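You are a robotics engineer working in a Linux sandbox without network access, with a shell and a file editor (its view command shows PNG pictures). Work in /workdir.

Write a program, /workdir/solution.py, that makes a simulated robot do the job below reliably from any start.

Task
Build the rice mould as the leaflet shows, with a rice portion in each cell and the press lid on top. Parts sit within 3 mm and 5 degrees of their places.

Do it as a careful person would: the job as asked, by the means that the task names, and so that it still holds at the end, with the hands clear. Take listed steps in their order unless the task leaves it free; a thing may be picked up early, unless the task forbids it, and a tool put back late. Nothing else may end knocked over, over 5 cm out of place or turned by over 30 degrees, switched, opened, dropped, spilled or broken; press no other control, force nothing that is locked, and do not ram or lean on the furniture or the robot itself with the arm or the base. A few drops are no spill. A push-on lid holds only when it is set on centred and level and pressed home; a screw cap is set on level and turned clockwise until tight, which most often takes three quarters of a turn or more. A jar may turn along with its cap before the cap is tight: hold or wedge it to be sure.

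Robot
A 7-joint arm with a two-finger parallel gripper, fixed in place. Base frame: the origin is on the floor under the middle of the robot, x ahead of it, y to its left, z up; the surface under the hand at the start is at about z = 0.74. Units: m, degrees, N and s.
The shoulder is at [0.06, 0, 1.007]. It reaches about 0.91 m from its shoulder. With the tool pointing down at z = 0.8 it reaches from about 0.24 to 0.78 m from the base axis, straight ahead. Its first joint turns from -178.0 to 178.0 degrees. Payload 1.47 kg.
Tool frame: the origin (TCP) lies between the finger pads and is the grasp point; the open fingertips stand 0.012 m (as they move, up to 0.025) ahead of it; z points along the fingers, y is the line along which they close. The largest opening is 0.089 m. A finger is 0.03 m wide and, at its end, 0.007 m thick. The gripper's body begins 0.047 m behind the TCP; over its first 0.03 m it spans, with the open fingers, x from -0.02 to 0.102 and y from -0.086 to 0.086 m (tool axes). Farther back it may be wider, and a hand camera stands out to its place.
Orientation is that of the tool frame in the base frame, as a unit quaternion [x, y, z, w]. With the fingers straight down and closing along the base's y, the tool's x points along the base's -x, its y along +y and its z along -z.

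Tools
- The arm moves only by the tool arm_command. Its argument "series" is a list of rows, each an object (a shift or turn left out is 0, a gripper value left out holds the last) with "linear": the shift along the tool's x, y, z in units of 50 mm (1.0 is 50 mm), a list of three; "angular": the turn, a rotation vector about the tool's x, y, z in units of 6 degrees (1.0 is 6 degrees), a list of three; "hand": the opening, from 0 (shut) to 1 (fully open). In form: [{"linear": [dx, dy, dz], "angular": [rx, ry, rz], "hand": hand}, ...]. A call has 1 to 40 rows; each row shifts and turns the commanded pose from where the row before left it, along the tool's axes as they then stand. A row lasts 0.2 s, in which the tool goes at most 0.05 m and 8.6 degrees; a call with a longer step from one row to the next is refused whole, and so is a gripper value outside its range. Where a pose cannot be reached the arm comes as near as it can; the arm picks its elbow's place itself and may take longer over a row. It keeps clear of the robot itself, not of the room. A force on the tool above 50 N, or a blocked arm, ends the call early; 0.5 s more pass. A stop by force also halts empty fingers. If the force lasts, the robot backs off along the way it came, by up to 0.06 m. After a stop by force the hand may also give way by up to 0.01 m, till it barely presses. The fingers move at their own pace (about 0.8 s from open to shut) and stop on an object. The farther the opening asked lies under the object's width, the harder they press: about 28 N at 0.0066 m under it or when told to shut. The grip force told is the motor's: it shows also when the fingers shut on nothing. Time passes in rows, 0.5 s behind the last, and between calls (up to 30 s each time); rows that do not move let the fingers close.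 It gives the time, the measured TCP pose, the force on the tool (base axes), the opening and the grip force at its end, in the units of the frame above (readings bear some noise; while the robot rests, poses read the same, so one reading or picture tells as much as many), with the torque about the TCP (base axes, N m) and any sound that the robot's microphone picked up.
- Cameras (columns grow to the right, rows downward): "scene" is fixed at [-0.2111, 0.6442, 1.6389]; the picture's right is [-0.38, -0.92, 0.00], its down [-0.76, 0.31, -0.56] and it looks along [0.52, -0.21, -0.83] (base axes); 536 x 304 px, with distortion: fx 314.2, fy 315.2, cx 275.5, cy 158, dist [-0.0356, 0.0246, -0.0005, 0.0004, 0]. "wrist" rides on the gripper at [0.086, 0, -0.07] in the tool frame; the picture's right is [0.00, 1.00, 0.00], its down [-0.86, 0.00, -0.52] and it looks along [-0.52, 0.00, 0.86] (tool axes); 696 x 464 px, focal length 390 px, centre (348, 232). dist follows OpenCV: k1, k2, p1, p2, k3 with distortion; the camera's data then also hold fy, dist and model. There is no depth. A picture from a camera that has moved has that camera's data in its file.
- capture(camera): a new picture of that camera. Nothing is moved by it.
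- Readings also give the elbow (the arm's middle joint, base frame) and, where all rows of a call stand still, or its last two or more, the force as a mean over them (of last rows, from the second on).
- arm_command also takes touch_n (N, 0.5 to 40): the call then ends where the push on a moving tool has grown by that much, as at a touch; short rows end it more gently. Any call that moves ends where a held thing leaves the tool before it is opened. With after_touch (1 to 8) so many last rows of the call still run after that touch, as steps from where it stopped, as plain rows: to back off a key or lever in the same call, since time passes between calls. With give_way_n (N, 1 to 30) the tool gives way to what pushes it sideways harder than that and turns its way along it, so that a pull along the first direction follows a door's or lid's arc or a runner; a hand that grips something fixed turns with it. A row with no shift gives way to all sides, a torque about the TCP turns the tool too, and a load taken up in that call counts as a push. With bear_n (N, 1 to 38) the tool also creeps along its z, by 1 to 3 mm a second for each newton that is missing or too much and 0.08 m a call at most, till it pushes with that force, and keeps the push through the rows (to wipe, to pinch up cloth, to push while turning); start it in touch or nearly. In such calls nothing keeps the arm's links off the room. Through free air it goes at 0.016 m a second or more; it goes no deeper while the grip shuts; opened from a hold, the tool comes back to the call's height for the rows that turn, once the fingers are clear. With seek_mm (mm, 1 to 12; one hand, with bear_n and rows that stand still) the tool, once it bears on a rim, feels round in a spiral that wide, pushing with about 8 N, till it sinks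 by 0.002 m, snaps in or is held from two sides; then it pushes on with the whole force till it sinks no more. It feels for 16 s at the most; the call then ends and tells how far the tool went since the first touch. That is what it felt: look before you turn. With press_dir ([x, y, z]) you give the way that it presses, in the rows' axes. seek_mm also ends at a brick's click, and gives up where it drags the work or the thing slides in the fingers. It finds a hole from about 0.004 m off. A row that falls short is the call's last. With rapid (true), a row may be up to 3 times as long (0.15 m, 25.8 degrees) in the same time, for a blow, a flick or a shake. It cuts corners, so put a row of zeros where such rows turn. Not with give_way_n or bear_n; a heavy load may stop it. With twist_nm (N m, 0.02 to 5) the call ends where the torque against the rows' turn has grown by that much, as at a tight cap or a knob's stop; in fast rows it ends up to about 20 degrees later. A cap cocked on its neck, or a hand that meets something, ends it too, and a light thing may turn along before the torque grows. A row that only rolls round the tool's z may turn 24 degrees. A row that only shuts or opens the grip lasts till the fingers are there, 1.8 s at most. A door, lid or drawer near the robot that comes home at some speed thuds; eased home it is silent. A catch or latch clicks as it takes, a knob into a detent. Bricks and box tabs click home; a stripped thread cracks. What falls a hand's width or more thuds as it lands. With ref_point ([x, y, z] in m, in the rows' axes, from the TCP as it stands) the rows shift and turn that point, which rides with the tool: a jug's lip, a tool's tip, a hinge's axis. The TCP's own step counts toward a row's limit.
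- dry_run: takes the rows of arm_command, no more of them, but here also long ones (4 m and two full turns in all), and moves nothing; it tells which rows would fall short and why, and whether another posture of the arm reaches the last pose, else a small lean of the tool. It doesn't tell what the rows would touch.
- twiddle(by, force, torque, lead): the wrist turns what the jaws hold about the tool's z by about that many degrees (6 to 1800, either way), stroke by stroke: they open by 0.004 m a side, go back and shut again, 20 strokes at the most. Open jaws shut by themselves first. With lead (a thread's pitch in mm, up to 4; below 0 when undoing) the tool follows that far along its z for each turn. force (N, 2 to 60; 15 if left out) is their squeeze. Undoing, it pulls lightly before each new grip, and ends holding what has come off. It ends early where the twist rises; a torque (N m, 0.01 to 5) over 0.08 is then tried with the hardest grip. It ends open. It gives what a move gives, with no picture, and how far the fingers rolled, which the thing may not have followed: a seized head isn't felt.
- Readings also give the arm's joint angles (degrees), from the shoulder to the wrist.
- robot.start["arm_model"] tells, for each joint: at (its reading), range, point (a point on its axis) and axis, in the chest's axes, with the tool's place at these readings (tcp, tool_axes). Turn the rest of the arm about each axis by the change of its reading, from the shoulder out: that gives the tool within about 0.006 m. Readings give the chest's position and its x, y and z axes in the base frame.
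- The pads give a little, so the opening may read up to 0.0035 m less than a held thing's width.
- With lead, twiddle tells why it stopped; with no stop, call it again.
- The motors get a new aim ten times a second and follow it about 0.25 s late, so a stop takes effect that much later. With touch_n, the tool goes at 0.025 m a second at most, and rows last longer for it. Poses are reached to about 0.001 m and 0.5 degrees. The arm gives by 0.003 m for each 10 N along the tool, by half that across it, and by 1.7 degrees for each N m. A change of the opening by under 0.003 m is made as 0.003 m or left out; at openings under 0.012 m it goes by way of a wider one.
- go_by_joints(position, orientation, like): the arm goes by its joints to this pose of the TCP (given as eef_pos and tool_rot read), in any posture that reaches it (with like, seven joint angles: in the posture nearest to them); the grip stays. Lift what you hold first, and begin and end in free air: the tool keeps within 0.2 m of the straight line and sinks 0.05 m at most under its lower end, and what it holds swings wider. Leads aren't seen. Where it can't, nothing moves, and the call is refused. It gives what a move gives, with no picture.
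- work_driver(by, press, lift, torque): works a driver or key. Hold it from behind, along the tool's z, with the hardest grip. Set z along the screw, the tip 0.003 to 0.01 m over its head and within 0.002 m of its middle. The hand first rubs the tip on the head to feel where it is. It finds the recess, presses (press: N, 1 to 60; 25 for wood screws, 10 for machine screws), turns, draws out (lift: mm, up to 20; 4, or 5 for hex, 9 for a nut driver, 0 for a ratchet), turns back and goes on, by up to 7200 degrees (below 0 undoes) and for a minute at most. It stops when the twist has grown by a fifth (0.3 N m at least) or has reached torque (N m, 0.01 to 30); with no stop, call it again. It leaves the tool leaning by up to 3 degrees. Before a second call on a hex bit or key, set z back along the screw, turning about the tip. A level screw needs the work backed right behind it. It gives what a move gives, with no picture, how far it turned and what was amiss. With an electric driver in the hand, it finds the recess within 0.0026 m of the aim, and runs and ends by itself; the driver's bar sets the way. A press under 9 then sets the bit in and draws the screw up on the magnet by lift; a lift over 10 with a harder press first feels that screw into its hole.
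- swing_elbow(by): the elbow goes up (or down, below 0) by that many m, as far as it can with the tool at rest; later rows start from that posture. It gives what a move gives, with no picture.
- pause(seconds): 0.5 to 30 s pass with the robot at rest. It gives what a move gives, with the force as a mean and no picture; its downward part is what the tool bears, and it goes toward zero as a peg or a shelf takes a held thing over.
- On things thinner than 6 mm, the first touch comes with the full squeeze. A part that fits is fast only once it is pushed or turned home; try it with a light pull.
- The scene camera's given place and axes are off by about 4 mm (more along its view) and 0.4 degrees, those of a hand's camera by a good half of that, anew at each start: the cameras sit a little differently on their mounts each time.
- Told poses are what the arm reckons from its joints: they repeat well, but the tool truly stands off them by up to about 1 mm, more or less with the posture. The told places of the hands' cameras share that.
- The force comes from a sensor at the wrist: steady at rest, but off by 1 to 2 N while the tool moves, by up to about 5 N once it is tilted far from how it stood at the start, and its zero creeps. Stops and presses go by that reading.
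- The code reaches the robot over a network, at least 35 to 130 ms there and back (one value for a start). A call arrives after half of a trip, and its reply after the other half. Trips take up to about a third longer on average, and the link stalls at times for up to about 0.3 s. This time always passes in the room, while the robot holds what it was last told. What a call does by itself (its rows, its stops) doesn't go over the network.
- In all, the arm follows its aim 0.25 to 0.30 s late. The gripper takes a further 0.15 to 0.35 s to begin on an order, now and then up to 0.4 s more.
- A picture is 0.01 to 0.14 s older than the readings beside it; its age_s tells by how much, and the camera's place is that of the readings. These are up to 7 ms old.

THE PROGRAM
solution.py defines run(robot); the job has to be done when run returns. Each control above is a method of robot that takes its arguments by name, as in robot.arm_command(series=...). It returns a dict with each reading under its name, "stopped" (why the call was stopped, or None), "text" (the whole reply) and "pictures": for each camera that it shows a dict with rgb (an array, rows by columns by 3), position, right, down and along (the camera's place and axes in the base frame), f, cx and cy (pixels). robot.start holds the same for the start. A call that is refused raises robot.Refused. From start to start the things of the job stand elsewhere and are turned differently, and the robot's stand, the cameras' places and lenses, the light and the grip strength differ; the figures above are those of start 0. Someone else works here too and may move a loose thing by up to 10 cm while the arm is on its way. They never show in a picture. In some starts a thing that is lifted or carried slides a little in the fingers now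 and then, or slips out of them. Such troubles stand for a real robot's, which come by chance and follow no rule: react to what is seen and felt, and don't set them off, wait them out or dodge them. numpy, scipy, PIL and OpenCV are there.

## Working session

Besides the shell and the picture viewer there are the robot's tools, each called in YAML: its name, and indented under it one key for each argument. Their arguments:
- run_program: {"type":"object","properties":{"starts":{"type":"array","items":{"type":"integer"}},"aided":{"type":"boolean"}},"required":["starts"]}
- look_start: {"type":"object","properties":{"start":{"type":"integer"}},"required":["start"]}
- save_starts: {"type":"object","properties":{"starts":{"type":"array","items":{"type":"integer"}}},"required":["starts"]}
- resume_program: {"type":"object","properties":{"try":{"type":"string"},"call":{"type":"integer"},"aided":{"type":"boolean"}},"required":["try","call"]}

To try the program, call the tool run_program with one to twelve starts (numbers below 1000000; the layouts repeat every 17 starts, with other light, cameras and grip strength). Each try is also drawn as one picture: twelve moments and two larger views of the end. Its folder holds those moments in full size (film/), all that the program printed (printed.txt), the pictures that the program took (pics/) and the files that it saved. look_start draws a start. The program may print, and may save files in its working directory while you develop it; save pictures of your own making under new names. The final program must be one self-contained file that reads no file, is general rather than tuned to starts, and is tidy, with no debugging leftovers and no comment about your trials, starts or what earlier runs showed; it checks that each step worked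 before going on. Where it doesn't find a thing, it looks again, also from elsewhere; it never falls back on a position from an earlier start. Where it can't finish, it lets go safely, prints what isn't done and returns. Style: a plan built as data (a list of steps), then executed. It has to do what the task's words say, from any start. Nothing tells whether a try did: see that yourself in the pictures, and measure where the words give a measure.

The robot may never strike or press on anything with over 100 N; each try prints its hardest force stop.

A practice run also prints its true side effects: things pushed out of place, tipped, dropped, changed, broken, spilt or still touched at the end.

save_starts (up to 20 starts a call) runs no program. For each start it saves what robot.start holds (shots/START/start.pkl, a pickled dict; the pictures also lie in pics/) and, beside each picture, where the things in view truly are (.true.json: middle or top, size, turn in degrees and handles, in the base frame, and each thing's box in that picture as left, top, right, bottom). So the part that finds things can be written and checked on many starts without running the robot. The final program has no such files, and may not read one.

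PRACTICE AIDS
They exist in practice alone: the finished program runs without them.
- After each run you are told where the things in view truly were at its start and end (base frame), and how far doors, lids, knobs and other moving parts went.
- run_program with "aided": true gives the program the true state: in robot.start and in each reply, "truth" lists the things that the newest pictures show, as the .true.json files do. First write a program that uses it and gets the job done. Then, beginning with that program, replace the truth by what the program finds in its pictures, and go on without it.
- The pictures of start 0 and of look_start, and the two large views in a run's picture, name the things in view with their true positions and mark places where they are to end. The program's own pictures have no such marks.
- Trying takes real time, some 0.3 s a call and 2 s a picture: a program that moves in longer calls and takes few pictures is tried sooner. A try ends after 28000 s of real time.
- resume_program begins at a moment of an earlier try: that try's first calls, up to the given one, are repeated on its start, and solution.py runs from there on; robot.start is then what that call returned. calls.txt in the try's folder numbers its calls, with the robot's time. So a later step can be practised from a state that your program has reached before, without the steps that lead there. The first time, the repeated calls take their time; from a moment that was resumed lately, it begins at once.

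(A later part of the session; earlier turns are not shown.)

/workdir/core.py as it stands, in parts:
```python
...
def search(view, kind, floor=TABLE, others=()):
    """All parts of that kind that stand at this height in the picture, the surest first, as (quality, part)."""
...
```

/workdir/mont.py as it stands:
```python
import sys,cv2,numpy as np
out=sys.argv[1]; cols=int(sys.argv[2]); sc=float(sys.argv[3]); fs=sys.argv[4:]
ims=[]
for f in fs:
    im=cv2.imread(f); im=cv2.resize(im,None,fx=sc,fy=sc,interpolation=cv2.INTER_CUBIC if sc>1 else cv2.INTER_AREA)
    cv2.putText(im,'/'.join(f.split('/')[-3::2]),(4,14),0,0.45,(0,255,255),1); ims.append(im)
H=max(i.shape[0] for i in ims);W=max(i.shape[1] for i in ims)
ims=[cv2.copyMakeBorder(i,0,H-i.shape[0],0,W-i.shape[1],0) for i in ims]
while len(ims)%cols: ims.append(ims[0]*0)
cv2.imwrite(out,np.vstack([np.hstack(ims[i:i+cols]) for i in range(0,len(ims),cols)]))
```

View /workdir/runs/043_start172/film.png

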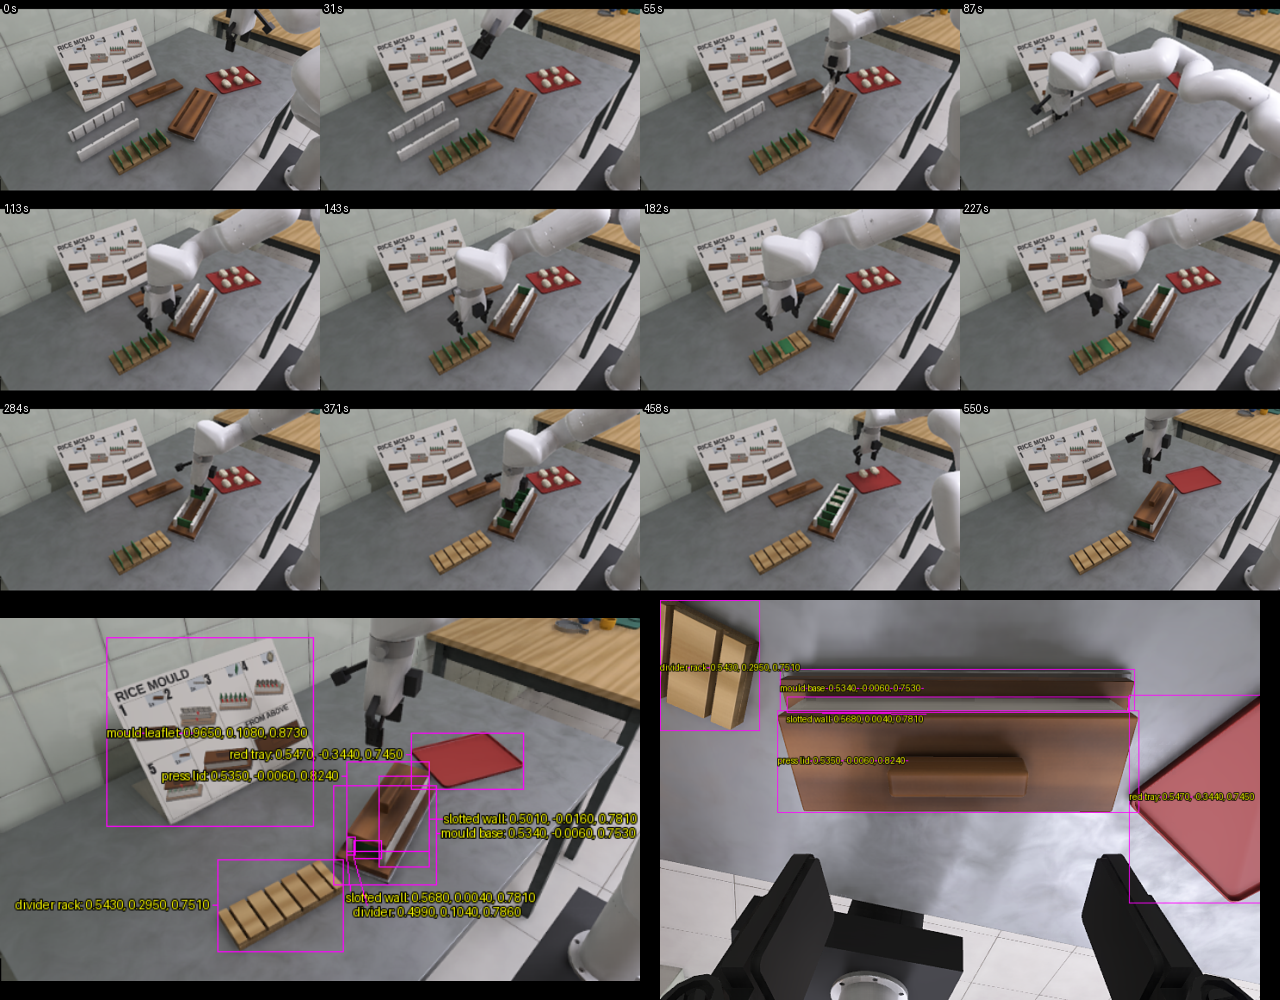

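```bash
cd /workdir && ls shots | tr '\n' ' '; echo; cat shots/0/pics/000_scene.true.json 2>/dev/null | head -c 2500; echo; grep -n "== rice" -A14 runs/040_start146/printed.txt | cut -c1-200 | head -70
```

```text
0 1 10 11 12 127 13 131 14 146 15 16 17 2 26 3 4 43 5 6 7 8 9 
{"time_s": 0.0, "things": [{"name": "mould base", "centre": [0.353, 0.315, 0.753], "size": [0.304, 0.12, 0.026], "yaw": -56.0, "tilt": 0, "foot_top_z": [0.74, 0.766], "box": [261, 111, 334, 188]}, {"name": "slotted wall", "centre": [0.33, 0.713, 0.765], "size": [0.26, 0.012, 0.05], "yaw": -55.0, "tilt": 0, "foot_top_z": [0.74, 0.79], "box": [156, 155, 218, 225]}, {"name": "slotted wall", "centre": [0.261, 0.631, 0.765], "size": [0.26, 0.012, 0.05], "yaw": 149.0, "tilt": 0, "foot_top_z": [0.74, 0.79], "box": [206, 159, 232, 241]}, {"name": "divider", "centre": [0.121, 0.64, 0.772], "size": [0.004, 0.066, 0.04], "yaw": -46.0, "tilt": 0, "foot_top_z": [0.752, 0.792], "box": [220, 231, 242, 245]}, {"name": "divider", "centre": [0.146, 0.614, 0.772], "size": [0.004, 0.066, 0.04], "yaw": -46.0, "tilt": 0, "foot_top_z": [0.752, 0.792], "box": [227, 220, 248, 235]}, {"name": "divider", "centre": [0.171, 0.588, 0.772], "size": [0.004, 0.066, 0.04], "yaw": -46.0, "tilt": 0, "foot_top_z": [0.752, 0.792], "box": [232, 210, 254, 224]}, {"name": "divider", "centre": [0.196, 0.562, 0.772], "size": [0.004, 0.066, 0.04], "yaw": -46.0, "tilt": 0, "foot_top_z": [0.752, 0.792], "box": [238, 200, 259, 213]}, {"name": "divider", "centre": [0.221, 0.536, 0.772], "size": [0.004, 0.066, 0.04], "yaw": -46.0, "tilt": 0, "foot_top_z": [0.752, 0.792], "box": [243, 190, 264, 204]}, {"name": "divider", "centre": [0.246, 0.51, 0.772], "size": [0.004, 0.066, 0.04], "yaw": -46.0, "tilt": 0, "foot_top_z": [0.752, 0.792], "box": [249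, 180, 268, 194]}, {"name": "rice portion", "centre": [0.645, 0.139, 0.76], "size": [0.033, 0.051, 0.033], "yaw": -18.0, "tilt": 0, "foot_top_z": [0.744, 0.777], "box": [302, 75, 314, 83]}, {"name": "rice portion", "centre": [0.711, 0.117, 0.76], "size": [0.033, 0.051, 0.033], "yaw": -18.0, "tilt": 0, "foot_top_z": [0.744, 0.777], "box": [300, 63, 312, 72]}, {"name": "rice portion", "centre": [0.778, 0.096, 0.76], "size": [0.033, 0.051, 0.033], "yaw": -18.0, "tilt": 0, "foot_top_z": [0.744, 0.777], "box": [298, 53, 303, 62]}, {"name": "rice portion", "centre": [0.703, 0.206, 0.76], "size": [0.033, 0.051, 0.033], "yaw": -18.0, "tilt": 0, "foot_top_z": [0.744, 0.777], "box": [281, 70, 294, 79]}, {"name": "rice portion", "centre": [0.77, 0.185, 0.76], "size": [0.033, 0.051, 0.033], "yaw": -18.0, "tilt": 0, "foot_top_z": [0.744, 0.777], "box": [280, 59, 292, 67]}, {"name": "press lid", "centre": [0.536, 0.483, 0.764], "size": [0.26, 0.082, 0.048], "yaw": 118.0, "tilt
121: 420.6 == rice portion 1
122- 420.6 grasp rice r 0.627 0 0 0 0.019 0.033
123- 428.0   confirm rice [2.22 -0.86 0.00 | 0.00 0.00 -1.27] T(-0.5 -1.6 0.0 yaw -4 tilt 0)
124- 432.6   grip 0.032 4.7 [0.0, -0.3, 0.3] [-0.25 -0.17 0.04 | -0.05 -0.36 0.28]
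125- 440.4   inhand 0.032 4.0 T(-1.8 -0.4 0.6 yaw 0 tilt 0)
126- 440.4   held [-1.94 0.00 -0.01 | 0.00 -0.00 0.00] T(0.2 -0.4 0.7 yaw 0 tilt 0)
127- 440.4   track [0.99 0.96 1.  ] [0.08 -0.24 0.00 | 0.00 0.00 -0.11] [0.71 -0.53 0.00 | 0.00 0.00 0.02] [-0.54 0.04 0.00 | 0.00 0.00 -0.23]
128- 447.4   track [1.  0.9 1. ] [0.02 0.38 0.00 | 0.00 0.00 0.08] [0.63 0.18 0.00 | 0.00 0.00 0.11] [-0.59 0.59 0.00 | 0.00 0.00 0.06]
129- 447.4   check rice 0.98743314
130- 447.4   placed T(-0.6 -0.4 -0.5 yaw 0 tilt 0)
131: 447.4 == rice portion 2
132- 447.4 grasp rice r 0.685 0 0 0 0.019 0.033
133- 453.9   confirm rice [1.95 -1.82 0.00 | 0.00 0.00 -2.27] T(-0.6 -0.4 0.0 yaw -3 tilt 0)
134- 458.8   grip 0.032 4.1 [-0.1, -0.2, -0.1] [0.15 0.23 -0.05 | 0.02 -0.11 -0.05]
135- 466.3   inhand 0.032 4.1 T(-0.5 -0.6 0.5 yaw 0 tilt 0)
136- 466.3   held [-0.73 -0.00 -0.01 | 0.00 -0.00 0.00] T(0.3 -0.6 0.5 yaw 0 tilt 0)
137- 466.3   track [0.99 0.97 1.  ] [-0.17 -0.21 0.00 | 0.00 0.00 0.02] [0.42 -0.58 0.00 | 0.00 0.00 0.04] [-0.76 0.17 0.00 | 0.00 0.00 0.01]
138- 473.6   track [0.99 0.92 1.  ] [0.03 0.19 0.00 | 0.00 0.00 0.02] [0.61 -0.12 0.00 | 0.00 0.00 0.03] [-0.55 0.50 0.00 | 0.00 0.00 0.02]
139- 473.6   check rice 0.97038525
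140- 473.6   placed T(-0.0 -0.7 -0.5 yaw -0 tilt 0)
141: 473.6 == rice portion 3
142- 473.6 grasp rice r 0.706 0 0 0 0.019 0.033
143- 481.0   confirm rice [1.85 -0.76 0.00 | 0.00 0.00 -3.20] T(0.4 -1.3 0.0 yaw -2 tilt 0)
144- 486.2   grip 0.032 5.4 [-0.2, -0.4, 0.4] [0.04 0.24 -0.15 | -0.11 -0.02 -0.11]
145- 494.2   inhand 0.032 5.4 T(0.7 -0.4 0.1 yaw -0 tilt 0)
146- 494.2   held [0.48 0.00 0.00 | 0.00 -0.00 0.00] T(0.3 -0.4 0.1 yaw -0 tilt 0)
147- 494.2   track [0.98 0.97 1.  ] [-0.03 -0.27 0.00 | 0.00 0.00 -0.02] [0.66 -0.70 0.00 | 0.00 0.00 -0.04] [-0.72 0.17 0.00 | 0.00 0.00 0.01]
148- 501.3   track [0.98 0.87 1.  ] [0.05 0.24 0.00 | 0.00 0.00 0.01] [0.61 -0.14 0.00 | 0.00 0.00 0.00] [-0.51 0.61 0.00 | 0.00 0.00 0.02]
149- 501.3   check rice 0.97596383
150- 501.3   placed T(-0.3 -0.1 -0.5 yaw 1 tilt 0)
151: 501.3 == rice portion 4
152- 501.3 grasp rice r 0.745 0 6 5 0.019 0.033
153- 508.5   confirm rice [1.82 -1.55 0.00 | 0.00 0.00 -1.88] T(0.0 -1.4 0.0 yaw -4 tilt 0)
154- 513.7   grip 0.0324 5.3 [-0.3, -0.3, 0.1] [-0.26 0.53 0.30 | -0.32 0.15 0.31]
155- 521.9   inhand 0.0324 5.8 T(-1.5 -0.8 2.7 yaw 0 tilt 5)
156- 521.9   held [-0.45 -0.00 -0.00 | -0.00 -0.00 0.00] T(-1.1 -0.8 2.7 yaw 0 tilt 5)
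157- 521.9   track [0.96 0.9  1.  ] [-0.01 0.06 0.00 | 0.00 0.00 -0.02] [0.68 -0.36 -0.00 | 0.00 0.00 -0.06] [-0.71 0.48 -0.00 | 0.00 0.00 0.02]
158- 528.9   track [0.99 0.86 1.  ] [0.11 -0.19 0.00 | 0.00 0.00 -0.02] [0.73 -0.54 0.00 | 0.00 0.00 -0.03] [-0.51 0.16 0.00 | 0.00 0.00 -0.00]
159- 528.9   check rice 1.0
160- 528.9   placed T(0.8 3.5 -0.5 yaw 0 tilt 0)
161: 528.9 == rice portion 5
162- 528.9 grasp rice r 0.761 0 12 5 0.019 0.033
163- 534.5   confirm rice [1.79 -1.10 0.00 | 0.00 0.00 -1.37] T(0.8 -2.0 0.0 yaw -4 tilt 0)
164- 540.9   grip 0.0324 4.1 [0.8, -0.7, 1.3] [0.16 0.42 -0.43 | -0.08 0.17 -0.24]
165- 547.6   inhand 0.0324 3.7 T(0.2 -1.3 2.1 yaw 0 tilt 5)
166- 547.6   held [0.65 0.00 0.00 | 0.00 -0.00 0.00] T(-0.4 -1.3 2.1 yaw 0 tilt 5)
167- 547.6   track [0.96 0.97 1.  ] [-0.32 0.13 0.00 | 0.00 0.00 0.01] [0.51 -0.27 -0.00 | 0.00 0.00 -0.04] [-1.16 0.54 -0.00 | 0.00 0.00 0.05]
168- 554.7   track [0.97 0.9  1.  ] [-0.10 -0.23 0.00 | 0.00 0.00 0.01] [0.59 -0.61 -0.00 | 0.00 0.00 -0.04] [-0.79 0.14 -0.00 | 0.00 0.00 0.07]
169- 554.7   check rice 0.9999417
170- 554.7   placed T(2.1 2.3 -0.5 yaw 1 tilt 0)
171- 554.7 == press lid
172- 554.7 grasp lid r 0.769 0 0 -15 0.024 0.022
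173- 558.7   confirm 1.00 2 [6.23 4.59 0.00 | 0.00 0.00 -0.10] T(0.7 -0.5 0.0 yaw -0 tilt 0)
174- 564.4   grip 0.0237 27.8 [-1.6, 0.1, 5.2] [-0.29 1.53 -4.09 | 0.40 -0.04 0.07]
175- 573.0   inhand 0.022 28.4 T(-0.2 0.3 -2.8 yaw -0 tilt 0)
```

```bash
cd /workdir && cat > t_ricelog.py <<'EOF'
import glob,re,sys,numpy as np
rows=[]
T=r"T\((\S+) (\S+) (\S+) yaw (\S+) tilt (\S+)\)"
for f in sorted(glob.glob("runs/*/printed.txt")):
    n=int(f[5:8])
    if not int(sys.argv[1])<=n<=int(sys.argv[2]): continue
    cur=None;g=h=None
    for l in open(f):
        m=re.search(r"== (\w+)",l)
        if m: cur=m.group(1)
        if cur!="rice": continue
        m=re.search(r"grasp rice r (\S+) (\S+) (\S+) (\S+) (\S+) (\S+)",l)
        if m: g=[float(x) for x in m.groups()];h=None
        m=re.search(r"  held .*"+T,l)
        if m: h=[float(x) for x in m.groups()]
        m=re.search(r"placed "+T,l)
        if m and g and h: rows.append((f[5:-12],g,h,[float(x) for x in m.groups()]))
by={}
for r in rows: by.setdefault((r[1][5],abs(r[1][2])>0,abs(r[1][3])>0),[]).append(r)
for k,v in sorted(by.items()):
    a=np.array([r[3] for r in v]); d=np.linalg.norm(a[:,:2],axis=1)
    print("width,pitched,rolled",k,len(v),"mean",a[:,:2].mean(0).round(1),"sd",a[:,:2].std(0).round(1),"p50 %.1f max %.1f"%(np.median(d),d.max()))
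    for r,dd in zip(v,d):
        if dd>float(sys.argv[3]) or r[3][4]>3: print("     ",r[0],r[1],"held",r[2],"placed",r[3])
EOF
python t_ricelog.py 15 99 1.9; cat src/20_shapes.py
```

```text
width,pitched,rolled (0.033, False, False) 112 mean [-0.1  0. ] sd [0.9 0.7] p50 0.9 max 3.7
      015_start32 [0.678, 0.0, 0.0, 0.0, 0.019, 0.033] held [1.0, -0.0, -1.6, -0.0, 0.0] placed [2.1, -0.1, -0.5, 1.0, 0.0]
      015_start33 [0.606, 0.0, 0.0, 0.0, 0.019, 0.033] held [2.7, -0.6, 0.4, -0.0, 135.0] placed [2.0, 0.2, -0.5, -2.0, 135.0]
      015_start35 [0.637, 0.0, 0.0, 0.0, 0.019, 0.033] held [-1.3, 0.4, 0.4, 0.0, 0.0] placed [-1.0, 2.4, -0.5, -1.0, 0.0]
      016_start38 [0.507, 0.0, 0.0, 0.0, 0.019, 0.033] held [-0.7, -0.2, 0.6, -0.0, 0.0] placed [-1.8, 0.7, -0.5, -1.0, 0.0]
      016_start38 [0.597, 0.0, 0.0, 0.0, 0.019, 0.033] held [-0.4, -0.3, 0.7, -0.0, 0.0] placed [-2.0, -1.1, -0.5, 2.0, 0.0]
      016_start43 [0.612, 0.0, 0.0, 0.0, 0.019, 0.033] held [1.9, -0.3, -0.2, 0.0, 0.0] placed [2.0, -0.6, -0.5, 1.0, 0.0]
      016_start43 [0.659, 0.0, 0.0, 0.0, 0.019, 0.033] held [4.0, 0.2, -3.5, 0.0, 0.0] placed [3.7, 0.2, -0.5, 1.0, 0.0]
      017_start48 [0.587, 0.0, 0.0, 0.0, 0.019, 0.033] held [2.5, 0.5, -3.2, 0.0, 1.0] placed [2.5, 0.9, -0.5, -1.0, 0.0]
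width,pitched,rolled (0.033, False, True) 2 mean [1.9 1.8] sd [0.4 0.4] p50 2.7 max 3.2
      015_start34 [0.727, 0.0, 0.0, -5.0, 0.019, 0.033] held [-1.7, 0.1, -0.5, -1.0, 5.0] placed [2.3, 2.2, -0.5, 0.0, 0.0]
      015_start34 [0.738, 0.0, 0.0, -5.0, 0.019, 0.033] held [-1.7, 0.4, -1.1, 0.0, 5.0] placed [1.5, 1.5, -0.5, 0.0, 0.0]
width,pitched,rolled (0.033, True, False) 5 mean [-1.5  1. ] sd [1.4 0.3] p50 2.2 max 3.1
      025_start72 [0.628, 0.0, -18.0, 0.0, 0.019, 0.033] held [-2.3, 0.5, 0.6, 0.0, 0.0] placed [-2.0, 0.8, -0.5, 0.0, 0.0]
      028_start103 [0.548, 0.0, 30.0, 0.0, 0.019, 0.033] held [8.2, 1.0, 0.0, 4.0, 2.0] placed [-2.7, 1.5, 8.5, 4.0, 42.0]
      028_start103 [0.552, 0.0, -18.0, 0.0, 0.019, 0.033] held [-1.2, 0.4, 0.5, -0.0, 1.0] placed [-2.4, 0.9, -0.5, -0.0, 0.0]
      028_start103 [0.564, 0.0, -12.0, 0.0, 0.019, 0.033] held [-1.5, 0.9, 0.4, -0.0, 0.0] placed [-1.7, 0.9, -0.5, 1.0, 0.0]
width,pitched,rolled (0.033, True, True) 4 mean [1.8 3. ] sd [0.6 0.8] p50 3.5 max 4.5
      016_start44 [0.744, 0.0, 6.0, 5.0, 0.019, 0.033] held [0.7, -0.1, -1.2, -0.0, 6.0] placed [2.4, 2.3, -0.5, -1.0, 0.0]
      016_start44 [0.76, 0.0, 12.0, 5.0, 0.019, 0.033] held [0.0, 0.3, -2.1, -1.0, 5.0] placed [1.9, 4.1, -0.5, 2.0, 0.0]
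      040_start146 [0.745, 0.0, 6.0, 5.0, 0.019, 0.033] held [-1.1, -0.8, 2.7, 0.0, 5.0] placed [0.8, 3.5, -0.5, 0.0, 0.0]
      040_start146 [0.761, 0.0, 12.0, 5.0, 0.019, 0.033] held [-0.4, -1.3, 2.1, 0.0, 5.0] placed [2.1, 2.3, -0.5, 1.0, 0.0]
width,pitched,rolled (0.051, False, False) 1 mean [ 0.5 -0.4] sd [0. 0.] p50 0.6 max 0.6
width,pitched,rolled (0.051, True, False) 1 mean [-0.1  0.6] sd [0. 0.] p50 0.6 max 0.6

# ---------------------------------------------------------------- shapes of the parts

# What an edge parts: wood or green from the table, a lit top from a hollow, a white or a brown top from anything.
WOOD, GREEN, LIT, WHITE, BROWN = range(5)
EDGE_POINT = np.dtype([("at", float, 3), ("along", float, 3), ("face", float, 3), ("side", float, 3),
                       ("look", int), ("outline", bool), ("round", float), ("weight", float)])


def edge(start, end, face, side, look, outline=False, rounding=0.0, step=0.004, weight=1.0):
    """Points on the edge between two faces. An outline edge counts only where it bounds the silhouette."""
    start, end = np.array(start, float), np.array(end, float)
    length = np.linalg.norm(end - start)
    count = max(2, int(length / step))
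    margin = min(0.002 / length, 0.35)
    points = np.zeros(count, EDGE_POINT)
    points["at"] = start + np.linspace(margin, 1 - margin, count)[:, None] * (end - start)
    points["along"], points["face"], points["side"] = (end - start) / length, face, side
    points["look"], points["outline"], points["round"], points["weight"] = look, outline, rounding, weight
    return points


def rim(corners, look, **options):
    """The edges of a top face, which lies to the left of the way from corner to corner."""
    corners = np.array([(x, y, 0.0) for x, y in corners])
    out = []
    for start, end in zip(corners, np.roll(corners, -1, axis=0)):
        side = np.cross(end - start, Z)
        short = np.linalg.norm(side) < 0.02
        out.append(edge(start, end, Z, side / np.linalg.norm(side), look, weight=2.0 if short else 1.0, **options))
    return out


def rectangle(length, width, x=0.0, y=0.0):
    return [(x + a * length / 2, y + b * width / 2) for a, b in ((-1, -1), (1, -1), (1, 1), (-1, 1))]


def box_outline(size, look, rounding, step):
    half, middle = np.array(size) / 2 - rounding, -Z * size[2] / 2
    out = []
    for along, first, second in ((X, Y, Z), (Y, Z, X), (Z, X, Y)):
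        for face in (first, -first):
            for side in (second, -second):
                at = middle + half * (face + side)
                out.append(edge(at - half * along, at + half * along, face, side, look, True, rounding, step))
    return out


def wall_corners():
    length, width, _ = np.array(SIZE["wall"]) / 2
    corners = [(-length, -width)]
    for x in SLOT_X:
        left, right, bottom = x - SLOT_WIDTH / 2, x + SLOT_WIDTH / 2, SLOT_DEPTH - width
        corners += [(left, -width), (left, bottom), (right, bottom), (right, -width)]
    return corners + [(length, -width), (length, width), (-length, width)]


def make_edges():
    grooves = [rim(rectangle(GROOVE_LENGTH, GROOVE_WIDTH, y=y)[::-1], LIT) for y in (-GROOVE_Y, GROOVE_Y)]
    edges = {
        "base": rim(rectangle(*SIZE["base"][:2]), WOOD, outline=True) + grooves[0] + grooves[1],
        "wall": rim(wall_corners(), WHITE),
        "divider": box_outline(SIZE["divider"], GREEN, 0.0007, 0.002),
        "rack": box_outline(SIZE["rack"], WOOD, 0.0005, 0.004),
        "lid": box_outline(SIZE["lid"], BROWN, 0.001, 0.004),
        "flat wall": rim(rectangle(*SIZE["flat wall"][:2]), WHITE),
        "flat divider": box_outline(SIZE["flat divider"], GREEN, 0.0007, 0.002),
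    }
    return {kind: np.concatenate(parts) for kind, parts in edges.items()}


EDGES = make_edges()
OUTLINES = {kind: np.concatenate(rim(rectangle(*SIZE[kind][:2]), WOOD))
            for kind in ("wall", "flat wall", "rack", "lid")}
OUTLINES["base"] = EDGES["base"]


class Part:
    """A part at a pose. A wall or divider that has fallen over is of a flat kind, with a broad face as its top."""

    def __init__(self, kind, frame):
        self.kind, self.frame = kind, frame
        self.name = kind.split()[-1]
        self.flat = self.name != kind

    def uprights(self):
        """The part itself, or a flat part read with either long edge as its top."""
        if not self.flat:
            return [self]
        _, height, thickness = SIZE[self.kind]
        edge_up = pose((0, height / 2, -thickness / 2), (-90, 0, 0))
        return [Part(self.name, self.frame @ turn @ edge_up) for turn in (np.eye(4), HALF_TURN)]

    def covers(self, point, margin=0.0):
        return bool(np.all(np.abs(apply(inverse(self.frame), point)[:2]) < np.array(SIZE[self.kind][:2]) / 2 + margin))

    def boxes(self):
        """The solids of the part as (frame of the middle, half size)."""
        size = np.array(SIZE[self.kind])
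        out = [(self.frame @ pose(-Z * size[2] / 2), size / 2)]
        if self.kind == "base":
            out.append((self.frame @ pose(-Z * (size[2] - SKIRT[2] / 2)), np.array(SKIRT) / 2))
        if self.kind == "lid":
            out.append((self.frame @ pose(Z * HANDLE[2] / 2), np.array(HANDLE) / 2))
            out.append((self.frame @ pose(-Z * (size[2] + LID_PADS / 2)), np.array([0.11, 0.027, LID_PADS / 2])))
        return out


def box_corners(frame, half):
    return apply(frame, np.array([(a, b, c) for a in (-1, 1) for b in (-1, 1) for c in (-1, 1)]) * half)


def fingertip(opening):
    """How far the fingertips stand ahead of the TCP: the fingers swing back as they open."""
    return float(np.interp(opening, [0, 0.013, 0.033, 0.053, 0.07, 0.089],
                           [0.0242, 0.0251, 0.0247, 0.022, 0.0183, 0.0122]))


def finger_boxes(tool, opening):
    """Tips, pads and links of the two fingers."""
    tip = fingertip(opening)
    out = []
    for sign in (-1, 1):
        for width, thickness, low, high in ((0.030, 0.007, 0, 0.018), (0.032, 0.014, 0.018, 0.045),
                                            (0.036, 0.027, 0.043, 0.065)):
            middle = (0, sign * (opening + thickness) / 2, tip - (low + high) / 2)
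            out.append((tool @ pose(middle), np.array([width, thickness, high - low]) / 2))
    return out


def hand_boxes(tool, opening):
    """The fingers, their links and the camera."""
    return finger_boxes(tool, opening) + [(tool @ pose((0, 0, -0.087)), np.array([0.022, 0.05 + 0.4 * opening, 0.04])),
                                          (tool @ pose((0.06, 0, -0.077)), np.array([0.044, 0.045, 0.03]))]


def clearance(first, second):
    """The gap between two boxes along the axis that parts them best; below zero where they overlap."""
    (frame_a, half_a), (frame_b, half_b) = first, second
    a, b = frame_a[:3, :3].T, frame_b[:3, :3].T
    axes = np.vstack([a, b, np.cross(a[:, None], b[None]).reshape(9, 3)])
    lengths = np.linalg.norm(axes, axis=1)
    axes = axes[lengths > 0.05] / lengths[lengths > 0.05, None]
    apart = np.abs(axes @ (frame_a - frame_b)[:3, 3])
    return float((apart - np.abs(axes @ a.T) @ half_a - np.abs(axes @ b.T) @ half_b).max())


def clear_of(boxes, obstacles, margin):
    """Whether all boxes keep that far from all obstacles."""
    return all(np.linalg.norm((a[0] - b[0])[:3, 3]) > np.linalg.norm(a[1]) + np.linalg.norm(b[1]) + margin
               or clearance(a, b) > margin for a in boxes for b in obstacles)


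def lowest(boxes):
    return min(box_corners(*box)[:, 2].min() for box in boxes)
```

```bash
cd /workdir && cat src/40_find.py
```

```text
# ---------------------------------------------------------------- finding parts anywhere in a picture

class Overhead:
    """A picture spread out on a level plane, as if seen from straight above."""

    def __init__(self, view, height, grain):
        rows, columns = view.free.shape
        border = view.ground([(0, 0), (columns, 0), (0, rows), (columns, rows)], height)[:, :2]
        eye = view.camera[:2, 3]
        self.low = np.maximum(border.min(0), eye - 0.5)
        high = np.minimum(border.max(0), eye + 0.5)
        xs, ys = (np.arange(a, max(b, a + 2 * grain), grain) for a, b in zip(self.low, high))
        points = np.stack([*np.meshgrid(xs, ys), np.full((len(ys), len(xs)), height)], -1)
        self.pixels, self.view, self.grain = view.project(points), view, grain
        self.free = self.spread(view.free.astype(np.float32)) > 0.99

    def spread(self, image):
        return self.view.sample(image, self.pixels)

    def place(self, column, row):
        return self.low + self.grain * np.array([column, row])


def candidates(view, kind, height, count):
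    """Level poses at which the outline of the part's top face lies best on edges of the part's colour."""
    plan = Overhead(view, height, 0.002)
    rgb = cv2.GaussianBlur(plan.spread(cv2.GaussianBlur(view.rgb, (0, 0), 0.8)), (0, 0), 0.6)
    dx, dy = (cv2.Sobel(rgb, cv2.CV_32F, *order) / 8 for order in ((1, 0), (0, 1)))
    cosine, sine = (dx * dx - dy * dy).sum(2), 2 * (dx * dy).sum(2)
    strength = np.hypot(cosine, sine)
    weight = (cv2.dilate(plan.spread(view.colour(kind) * view.free), np.ones((5, 5)))
              * cv2.erode(plan.free.astype(np.uint8), np.ones((5, 5))))
    if not weight.any():
        return []
    cosine, sine = (weight * part / (strength + 60) for part in (cosine, sine))
    points = OUTLINES[kind]
    half = int(np.hypot(*SIZE[kind][:2]) / 2 / plan.grain) + 4
    best, best_yaw = np.zeros(weight.shape, np.float32), np.zeros(weight.shape)
    for yaw in np.arange(0, 180, 2.0):
        turned = pose(turn=(0, 0, yaw))
        cell = (apply(turned, points["at"])[:, :2] / plan.grain).round().astype(int) + half
        side = apply(turned, points["side"])
        score = 0
        for image, share in ((cosine, side[:, 0] ** 2 - side[:, 1] ** 2), (sine, 2 * side[:, 0] * side[:, 1])):
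            kernel = np.zeros((2 * half + 1,) * 2, np.float32)
            np.add.at(kernel, (cell[:, 1], cell[:, 0]), share * points["weight"])
            kernel = cv2.GaussianBlur(kernel, (0, 0), 0.7)
            score = score + cv2.filter2D(image, -1, kernel, borderType=cv2.BORDER_CONSTANT)
        best_yaw[score > best] = yaw
        best = np.maximum(best, score)
    best /= points["weight"].sum()
    found = []
    while len(found) < count and best.max() > 0.12:
        row, column = np.unravel_index(best.argmax(), best.shape)
        found.append(level(*plan.place(column, row), height, best_yaw[row, column]))
        along = np.array([np.cos(np.radians(best_yaw[row, column])), np.sin(np.radians(best_yaw[row, column]))]) * 15
        ends = [tuple(int(v) for v in np.array([column, row]) + sign * along) for sign in (-1, 1)]
        cv2.line(best, *ends, 0, 7)
    return found


def colour_share(view, part):
    """How much of the part's top face shows the part's colour, and how much of that face is in view."""
    length, width, _ = SIZE[part.kind]
    face = np.array([(a * length, b * width, 0) for a in np.linspace(-0.46, 0.46, 17) for b in (-0.2, 0.0, 0.25)])
    points = apply(part.frame, face)
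    seen = view.shows(points)
    if not seen.any():
        return 0.0, 0.0
    return float(view.sample(view.colour(part.kind), view.project(points[seen])).mean()), float(seen.mean())


def slots_show(view, wall):
    """How much darker the wall's slots are than its top beside them."""
    at = np.array([(x, (SLOT_DEPTH - SIZE["wall"][1]) / 2, 0) for x in SLOT_X])
    points = apply(wall.frame, np.stack([at - 0.008 * X, at, at + 0.008 * X], 1))
    seen = view.shows(points).all(1)
    if not seen.any():
        return 0.0
    light = view.sample(view.rgb, view.project(points[seen])).mean(2)
    return float(np.median(np.abs(np.log(light[:, [0, 2]].mean(1) / (light[:, 1] + 1)))))


def ends_match(view, part, others=()):
    """How many of the part's two ends lie on an edge in the picture; none if one in view does not."""
    scan = Scan(view, part, others, 0)
    if len(scan.points) < 4:
        return 0
    across = np.abs(scan.points["along"][:, 1]) > 0.9
    outer = min(SIZE[part.kind][0], GROOVE_LENGTH) / 2 - 0.002
    ends = [across & (sign * scan.points["at"][:, 0] > outer) for sign in (-1, 1)]
    shares = [scan.matching()[end].mean() for end in ends if end.sum() >= 2]
    return len(shares) if min(shares, default=0) > 0.3 else 0


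def dividers_in(rack):
    return [Part("divider", rack.frame @ level(x, 0, 0.030, 90)) for x in RACK_X]


def search(view, kind, floor=TABLE, others=()):
    """All parts of that kind that stand at this height in the picture, the surest first, as (quality, part)."""
    found, top = [], floor + SIZE[kind][2] + LID_PADS * (kind == "lid")
    for frame in candidates(view, kind, top, 10 if kind.endswith("wall") else 4):
        for start in (frame, frame @ HALF_TURN) if kind == "wall" else (frame,):
            part = Part(kind, start)
            hidden_by = list(others) + (dividers_in(part) if kind == "rack" else [])
            quality = fit([view], part, hidden_by, reach=0.012, spread=LOOSE)
            share, in_view = colour_share(view, part)
            if kind == "wall":
                quality *= ramp(slots_show(view, part), 0.03, 0.12)
            ends = ends_match(view, part, hidden_by)
            if quality > 0.65 and share > 0.6 and in_view > 0.55 and ends and abs(part.frame[2, 3] - top) < 0.012:
                part.frame = level(*part.frame[:2, 3], top, yaw_of(part.frame))
                found.append((quality * (0.3 + 0.4 * in_view + 0.15 * ends), part))
    return distinct(found)


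def search_askew(view, kind, floor):
    """Parts of that kind that lie on other things at about this height, maybe aslant, and are wholly in the picture."""
    found = []
    for frame in candidates(view, kind, floor + SIZE[kind][2], 6 if kind == "wall" else 3):
        for start in (frame, frame @ HALF_TURN) if kind == "wall" else (frame,):
            part = Part(kind, start)
            quality = fit([view], part, (), 0.012, ASKEW[kind])
            if kind == "wall":
                quality *= ramp(slots_show(view, part), 0.03, 0.12)
            if quality > 0.8 and min(colour_share(view, part)) > 0.75 and ends_match(view, part) == 2:
                found.append((0.9 * quality, part))
    return distinct(found)


def distinct(found):
    """The surest of each group of findings that overlap."""
    kept = []
    for quality, part in sorted(found, key=lambda item: -item[0]):
        length, width, _ = SIZE[part.kind]
        offsets = [np.abs((inverse(other.frame) @ part.frame)[:2, 3]) for _, other in kept]
        if not any(dx < 0.8 * length and dy < max(0.75 * width, 0.022) for dx, dy in offsets):
            kept.append((quality, part))
    return kept


def rice_blobs(view, height):
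    """Masks of the pale, yellowish patches in the picture; a patch as large as several portions is split."""
    smooth = cv2.GaussianBlur(view.rgb, (0, 0), 1.0) + 4
    red, green, blue = np.log(smooth).transpose(2, 0, 1)
    pale = (red - green < 0.3) & (red - green > -0.12) & (red - blue > 0.06) & (green - blue < 0.33)
    mask = (pale & (smooth[..., 1] > 0.5 * view.grey) & view.free).astype(np.uint8)
    size = 2 * int(0.004 * view.focal / (view.camera[2, 3] - height)) + 1
    disc = cv2.getStructuringElement(cv2.MORPH_ELLIPSE, (size, size))
    mask = cv2.morphologyEx(cv2.morphologyEx(mask, cv2.MORPH_CLOSE, np.ones((3, 3))), cv2.MORPH_OPEN, disc)
    for contour in cv2.findContours(mask, cv2.RETR_EXTERNAL, cv2.CHAIN_APPROX_NONE)[0]:
        area = cv2.contourArea(view.ground(contour[:, 0], height)[:, :2].astype(np.float32) * 1000)
        blob = cv2.drawContours(np.zeros_like(mask), [contour], 0, 1, -1)
        if 700 < area <= 2700:
            yield blob, disc
        elif 2700 < area < 5200:
            rows, columns = np.nonzero(blob)
            points = view.ground(np.column_stack([columns, rows]), height)[:, :2]
            along = (points - points.mean(0)) @ np.linalg.eigh(np.cov(points.T))[1][:, 1]
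            for side in (along < 0, along >= 0):
                half = np.zeros_like(mask)
                half[rows[side], columns[side]] = 1
                yield half, disc


def search_rice(view, height=TABLE + 0.020):
    """Rice portions that lie free and whole in this picture, as (quality, part)."""
    light = view.rgb.mean(2)
    grain = np.abs(cv2.GaussianBlur(light, (0, 0), 0.7) - cv2.GaussianBlur(light, (0, 0), 2.5))
    found = []
    for blob, disc in rice_blobs(view, height):
        outline = view.ground(cv2.convexHull(cv2.findNonZero(blob))[:, 0], height)
        moments = cv2.moments(outline[:, :2].astype(np.float32) * 1000)
        middle = np.array([moments["m10"] / moments["m00"] / 1000, moments["m01"] / moments["m00"] / 1000, height])
        ray = middle - view.camera[:3, 3]
        # The portion's height stretches its outline along the line of sight.
        lean = ray[:2] / ray[2]
        extent = np.array([[moments["mu20"], moments["mu11"]], [moments["mu11"], moments["mu02"]]]) / moments["m00"]
        values, axes = np.linalg.eigh(extent - 75 * np.outer(lean, lean))
        whole = view.free[cv2.dilate(blob, np.ones((5, 5))) > 0].all()
        inner = cv2.erode(blob, disc) > 0
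        if not (whole and inner.any() and 45 < values[0] < 130 and 125 < values[1] < 290):
            continue
        red, green, _ = np.median(view.rgb[inner], axis=0)
        if np.median(grain[inner]) > 1.3 and red < 1.13 * green and green > 0.8 * view.grey:
            frame = level(*middle[:2], height + SIZE["rice"][2] / 2, np.degrees(np.arctan2(axes[1, 1], axes[0, 1])))
            found.append((1 / (1 + lean @ lean), Part("rice", frame)))
    return found


def stands_in(views, divider, others, expected):
    """Whether the pictures are green at the divider's place in the rack and have its edges, if any shows the place."""
    points = apply(divider.frame, [(x, 0, z) for x in np.linspace(-0.025, 0.025, 6) for z in (-0.004, -0.012, -0.02)])
    shares = []
    for view in views:
        seen = view.shows(points)
        if seen.mean() > 0.5:
            green = cv2.dilate(view.colour("divider"), np.ones((9, 9)))
            shares.append(view.sample(green, view.project(points[seen])).mean())
    few_edges = sum(len(scan.points) for scan in scans_of(views, divider, others, 0)) < 60
    return min(shares, default=float(expected)) > 0.8 and (
        few_edges or fit(views, copy.copy(divider), others, 0.003, (0.005, 0.002, 0, 3.0, 0, 1.0), (0, 1, 3)) > 0.45)


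def stray_green(view, known):
    """Points on the table under the green patches in the picture that no known divider accounts for."""
    mask = ((view.colour("divider") > 0.9) & view.without(known, 0.004).free).astype(np.uint8)
    mask = cv2.morphologyEx(mask, cv2.MORPH_OPEN, np.ones((3, 3)))
    contours = cv2.findContours(mask, cv2.RETR_EXTERNAL, cv2.CHAIN_APPROX_NONE)[0]
    outlines = [view.ground(contour[:, 0], TABLE + 0.02) for contour in contours]
    return [outline.mean(0) for outline in outlines
            if 350 < cv2.contourArea(outline[:, :2].astype(np.float32) * 1000) < 5000]


def locate_stray(views, known, others, near):
    """A fallen divider near that point, posed to cover the most green and the least else in all pictures."""
    gains = []
    for view in views:
        green, may_hide = view.colour("divider"), ~view.without(others).free
        gain = green * view.without(known).free - (1 - green) * np.where(may_hide, 0.25, 0.8)
        gains.append(cv2.GaussianBlur((gain * view.free).astype(np.float32), (0, 0), 1.5))
    face = np.array([(x, y, 0) for x in np.linspace(-0.032, 0.032, 7) for y in np.linspace(-0.019, 0.019, 5)])
    random = np.random.default_rng(0)
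    any_or_level = np.repeat([(1, 1, 1, 1), (0.03, 0.03, 1, 1)], 12000, axis=0)
    turns = Rotation.from_quat(random.normal(size=(24000, 4)) * any_or_level)
    middles = near + random.normal(size=(24000, 3)) * 0.014
    for spread in np.geomspace(0.006, 0.0004, 14):
        axes = turns.as_matrix()
        points = np.einsum("nij,kj->nki", axes, face) + middles[:, None]
        scores = np.minimum(points[..., 2].min(1) - TABLE, 0) * 100
        for view, gain in zip(views, gains):
            sight = view.camera[:3, 3] - near
            facing = np.abs(axes[:, :, 2] @ sight) / np.linalg.norm(sight)
            scores += (facing + 0.1) * view.sample(gain, view.project(points)).mean(1) / len(views)
        best = np.argsort(-scores)[:150]
        frame = pose(middles[best[0]], turns[best[0]].as_rotvec(degrees=True))
        steps, parents = np.r_[np.zeros((150, 6)), random.normal(size=(150 * 29, 6)) * spread], np.tile(best, 30)
        turns, middles = Rotation.from_rotvec(steps[:, 3:] / 0.025) * turns[parents], middles[parents] + steps[:, :3]
    face_up = frame if frame[2, 2] > 0 else frame @ DOWN
    part = Part("flat divider", face_up @ pose((0, 0, SIZE["flat divider"][2] / 2)))
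    fit(views, part, others, reach=0, spread=(0.003,) * 3 + (5.0,) * 3)
    quality = fit(views, part, others, reach=0, spread=(0.002,) * 3 + (3.0,) * 3)
    note("  stray %.2f %.2f" % (scores.max(), quality), show(part.frame), "lean %.0f" % lean_of(part.frame))  #dev
    return part if quality > 0.6 else None
```

```bash
cd /workdir && cat t_plan.py mkres.py t_off.py tr.sh dev.py | cut -c1-220; ls runs/040_start146/pics/*.png | tail -24
```

```text
import pickle,time,sys
from core import *
import core
from t_find import truth
class R: pass
def bench(n):
    r=R(); r.start=pickle.load(open(f'shots/{n}/start.pkl','rb')); b=Bench(r)
    for k,c,yaw in truth(n):
        z={'divider':0.792,'rice':0.777,'lid':0.76}.get(k,TABLE+SIZE[k][2]); p=Part(k,level(c[0],c[1],z,yaw))
        if k=='base': b.base=p
        else: b.loose.append(p)
    return b
if __name__=='__main__':
  for n in range(17):
    b=bench(n); out=[]
    core.note=lambda *a: out.append(a[1:7]) if any(a[3:6]) else None
    t0=time.time()
    for kind in ('wall','divider','rice','lid'):
        for i,p in enumerate(sorted([p for p in b.loose if p.kind==kind],key=lambda p:b.joints.radius(p.frame[:3,3]))):
            if not choose_grasp(b,p,[p],[(i,b.base.frame@place_of(kind,i)@level(0,0,0,t)) for t in ((0,) if kind=='wall' else (0,180))]): out.append(('NOWAY',kind))
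            b.loose.remove(p); b.built[kind,i]=place_of(kind,i)
    print(n,'%.1fs'%(time.time()-t0),' '.join(' '.join(map(str,o))+';' for o in out))
"""mkres.py try_dir start built first_step extra -> solution.py (dev harness that resumes)"""
import sys,pickle,numpy as np
from t_off import *
d,start,built,first=sys.argv[1],int(sys.argv[2]),sys.argv[3],sys.argv[4]
extra=sys.argv[5] if len(sys.argv)>5 else ''
S=pickle.load(open(f'shots/{start}/start.pkl','rb'))
cor,base=calib(d)
tl=lambda v: np.asarray(v).tolist()
D={'arm_model':{k:tl(v) for k,v in S['arm_model'].items()},'chest position':tl(S['chest position']),'scene':{k:tl(S['pictures']['scene'][k]) for k in ('position','along')}}
print(show(base.frame))
open('solution.py','w').write(open('core.py').read()+f'''
_run=run
_Bench=Bench
class Bench(_Bench):
    def __init__(self,robot):
        super().__init__(robot)
        self.arm.correction=np.array({cor.tolist()})
        self.base=Part("base",np.array({base.frame.tolist()}))
        self.built={{k:place_of(*k) for k in {built}}}
        self.upset=True
def _find(bench):
    bench.restock({{n: min(bench.missing(n),3) for n in ("wall","rack","rice","lid") if bench.missing(n)}})
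    {extra}
PLAN=[("find",_find,())]+PLAN[[n for n,_,_ in PLAN].index({first!r}):]
def run(robot):
    D={D!r}
    r=dict(robot.pause(seconds=0.5)); r.update(D); r['pictures']={{'wrist':robot.capture(camera='wrist')['pictures']['wrist'],'scene':D['scene']}}
    class R:
        start=r
        def __getattr__(s,k): return getattr(robot,k)
    _run(R())
''')
import glob, numpy as np, dev, core as C
from core import *
def calib(d):
    pics=sorted(glob.glob(d+'/pics/*_wrist.png'))[1:]
    for k in range(1,5):
        v=View(dev.load(pics[k-1]),np.eye(4),FULL_OPENING)
        f=search(v,'base')
        if f and f[0][0]>0.75: break
    base=f[0][1]
    cor=calibrate([View(dev.load(p),np.eye(4),FULL_OPENING) for p in pics[k:k+3]],base)
    return cor,base
for d in runs/$1_start*; do echo "--- $d"; grep -E "TROUBLE|LOST|REFUSED|STOPPED|Not done|stray|ledge|in rack|SOUND|Error|flat" $d/printed.txt | cut -c1-190 | head -${2:-14}; done
import json,cv2,numpy as np,glob
def load(f):
    f=f.replace('.png','').replace('.json','')
    p=json.load(open(f+'.json')); p['rgb']=cv2.imread(f+'.png')[:,:,::-1].copy()
    for k in ('position','right','down','along'): p[k]=np.array(p[k])
    return p
def proj(p,X):
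    d=X-p['position']; z=d@p['along']
    return np.stack([p['cx']+p['f']*(d@p['right'])/z,p['cy']+p['f']*(d@p['down'])/z],-1)
def rect(p,c,yaw,z,xr,yr,res):
    a=np.radians(yaw); u=np.array([np.cos(a),np.sin(a),0]); v=np.array([-np.sin(a),np.cos(a),0])
    xs=np.arange(xr[0],xr[1],res); ys=np.arange(yr[1],yr[0],-res)
    X=np.array([c[0],c[1],z])+xs[None,:,None]*u+ys[:,None,None]*v
    uv=proj(p,X).astype(np.float32)
    im=cv2.remap(p['rgb'][:,:,::-1].copy(),uv[...,0],uv[...,1],cv2.INTER_CUBIC)
    for x in np.arange(np.ceil(xr[0]*100),xr[1]*100):
        i=int(round((x/100-xr[0])/res)); cv2.line(im,(i,0),(i,6),(0,255,255)); 
        if x%2==0: cv2.putText(im,str(int(x*10)),(i-8,18),0,0.35,(0,255,255))
    for y in np.arange(np.ceil(yr[0]*100),yr[1]*100):
        j=int(round((yr[1]-y/100)/res)); cv2.line(im,(0,j),(6,j),(0,255,255)); cv2.putText(im,str(int(y*10)),(8,j+4),0,0.35,(0,255,255))
    return im
def draw(view,parts,others=(),sc=1.0,win=1.5):
    import core as C
    im=np.clip(view.rgb[:,:,::-1],0,255).astype(np.uint8).copy(); im[~view.free]=im[~view.free]//2+np.array([60,0,0],np.uint8)
    im=cv2.resize(im,None,fx=sc,fy=sc,interpolation=cv2.INTER_CUBIC)
    for p in parts:
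        if p.kind not in C.EDGES:
            for q in view.project(C.box_corners(*p.boxes()[0])): cv2.circle(im,tuple(((q+.5)*sc-.5).round().astype(int)),2,(255,0,255),-1)
            continue
        s=C.Scan(view,p,[o for o in others if o is not p],0)
        if len(s.points)<4: continue
        t=s.matching(); o=t*0; uv=view.project(C.apply(p.frame,s.points['at']))
        for q,oo,tt in zip(uv,o,t):
            cv2.circle(im,tuple(((q+.5)*sc-.5).round().astype(int)),1,(0,255,0) if tt>.5 and abs(oo)<1.2 else (0,0,255),-1)
    return im
def tile(ims,cols):
    ims=list(ims)
    while len(ims)%cols: ims.append(ims[0]*0)
    return np.vstack([np.hstack(ims[i:i+cols]) for i in range(0,len(ims),cols)])
runs/040_start146/pics/279_wrist.png
runs/040_start146/pics/286_wrist.png
runs/040_start146/pics/291_wrist.png
runs/040_start146/pics/300_wrist.png
runs/040_start146/pics/307_wrist.png
runs/040_start146/pics/313_wrist.png
runs/040_start146/pics/323_wrist.png
runs/040_start146/pics/329_wrist.png
runs/040_start146/pics/334_wrist.png
runs/040_start146/pics/344_wrist.png
runs/040_start146/pics/350_wrist.png
runs/040_start146/pics/355_wrist.png
runs/040_start146/pics/365_wrist.png
runs/040_start146/pics/371_wrist.png
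runs/040_start146/pics/376_wrist.png
runs/040_start146/pics/386_wrist.png
runs/040_start146/pics/392_wrist.png
runs/040_start146/pics/397_wrist.png
runs/040_start146/pics/407_wrist.png
runs/040_start146/pics/413_wrist.png
runs/040_start146/pics/417_wrist.png
runs/040_start146/pics/426_wrist.png
runs/040_start146/pics/440_wrist.png
runs/040_start146/pics/456_wrist.png
```

```bash
cd /workdir && sed -n '/^def slide_of/,$p' src/30_view.py; P=runs/040_start146/pics; python mont.py m_a.png 3 0.75 $P/365_wrist.png $P/371_wrist.png $P/376_wrist.png $P/386_wrist.png $P/392_wrist.png $P/397_wrist.png; OMP_NUM_THREADS=1 python t_plan.py 2>&1 | cut -c1-260
```

```text
def slide_of(view, kind, middle, half, rounding, ends, spread):
    """How far a part that is seen end-on has slid along its x and z, from where its colour ends in the picture.

    The frame middle lies in the part's middle, half is its half length and height, and ends picks the near
    lower corner (1) and the far upper corner (-1). Returns the shift in that frame, or None if an end is not seen.
    """
    eye = apply(inverse(middle), view.camera[:3, 3]) * (1, 0, 1)
    colour, steps = view.colour(kind), np.arange(-0.024, 0.02, 0.0002)
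    rows, misses = [np.array([X, Z]) * 0.0003 / np.array(spread)[:, None]], [0.0, 0.0]
    for end in ends:
        corner = end * (np.sign(eye[0]) * (half[0] - rounding) * X - (half[1] - rounding) * Z)
        outward = np.cross(corner - eye, Y) / np.linalg.norm(corner - eye)
        outward *= np.sign(outward @ corner)
        line = corner + (rounding + steps)[:, None, None] * outward + np.array([-0.0006, 0, 0.0006])[:, None] * Y
        pixels = view.project(apply(middle, line))
        inside = np.all((pixels > 1) & (pixels < np.array(colour.shape[::-1]) - 2), axis=(1, 2))
        filled = gaussian_filter1d(view.sample(colour, pixels).mean(1), 3) > 0.5
        solid = np.convolve(filled, np.ones(10))[:len(steps) - 1] > 9
        runs = np.flatnonzero(filled[:-1] & ~filled[1:] & inside[1:] & solid)
        if not len(runs):
            return None
        last = steps[runs[np.abs(steps[runs]).argmin() if kind == "rice" else -1]]
        change = np.linalg.norm(gaussian_filter1d(view.sample(view.rgb, pixels).mean(1), 2, axis=0, order=1), axis=1)
        rows.append(outward[None])
        misses.append(steps[(change * (np.abs(steps - last) < 0.0015)).argmax()])
    return np.linalg.lstsq(np.vstack(rows), np.array(misses), rcond=None)[0]


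def divider_slide(view, divider, ends, spread):
    length, _, height = SIZE["divider"]
    middle = divider.frame @ pose(-Z * height / 2)
    return slide_of(view, "divider", middle, (length / 2, height / 2), 0.0007, ends, spread)


def calibrate(views, base):
    """The camera's offset from its told place, from pictures of the base at several turns of the hand."""
    spread = np.array([0.004] * 3 + [0.4] * 3 + list(LEVEL))
    marks = np.array([(x, y, 0) for x, y in rectangle(GROOVE_LENGTH / 2, SIZE["base"][1])])
    alone = [Part("base", base.frame) for _ in views]
    for view, part in zip(views, alone):
        view.camera = view.told
        if fit([view], part, reach=0.015, spread=LOOSE) < 0.7:
            raise Trouble("the base is not where it was")
    pixels = [view.project(apply(part.frame, marks)) for view, part in zip(views, alone)]
    start, free = base.frame, spread > 0

    def misses(scaled):
        change = np.zeros(12)
        change[free] = scaled * spread[free]
        base.frame = start @ pose(change[6:9], change[9:])
        for view in views:
            view.camera = view.told @ pose(change[:3], change[3:6])
        expected = [view.project(apply(base.frame, marks)) for view in views]
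        return np.r_[np.ravel(expected) - np.ravel(pixels), 0.5 * scaled]

    moved = np.zeros(12)
    first = least_squares(misses, np.zeros(free.sum())).x
    misses(first)
    moved[free] = first * spread[free]
    correction = pose(moved[:3], moved[3:6])
    for window in (3.0, 2.0, 1.5, 1.5):
        scans = scans_of(views, base, (), 0)
        offsets, trust = (np.concatenate(found) for found in zip(*[scan.nearest(window) for scan in scans]))
        step = robust_step(np.vstack([np.hstack([scan.by_camera, scan.by_part]) for scan in scans]),
                           offsets, trust, spread, moved, window)
        correction, moved = correction @ pose(step[:3], step[3:6]), moved + step
        base.frame = base.frame @ pose(step[6:9], step[9:])
        for view in views:
            view.camera = view.told @ correction
    if min(match([view], base) for view in views) < 0.6:
        raise Trouble("the pictures of the base do not agree")
    return correction
0 0.5s wall r 0.762 0 12 5 0.033; rice r 0.724 0 -6 0 0.019; rice r 0.734 0 0 -5 0.019;
1 0.5s rice r 0.633 0 -6 0 0.019;
2 0.5s wall r 0.783 0 6 15 0.033;
3 0.5s wall r 0.738 0 12 0 0.033;
4 0.5s wall r 0.722 0 6 0 0.033;
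5 0.5s 
6 0.8s wall r 0.772 0 0 -15 0.033; wall r 0.869 0.07 30 10 0.033; lid r 0.729 0 0 5 0.024;
7 0.5s lid r 0.746 0 -6 -5 0.024;
8 0.5s 
9 0.7s wall r 0.806 0 -30 -5 0.033; wall r 0.863 0 6 40 0.033; lid r 0.803 0 0 20 0.021;
10 0.5s wall r 0.724 0 6 0 0.033; rice r 0.742 0 -12 0 0.019; rice r 0.757 0 -18 0 0.019; lid r 0.766 0 0 15 0.024;
11 0.5s rice r 0.747 0 -12 0 0.019;
12 0.5s 
13 0.5s wall r 0.785 0 0 20 0.033;
14 0.5s 
15 0.5s wall r 0.798 0 6 20 0.033; lid r 0.719 0 -6 0 0.024;
16 0.5s lid r 0.724 0 6 0 0.024;
```

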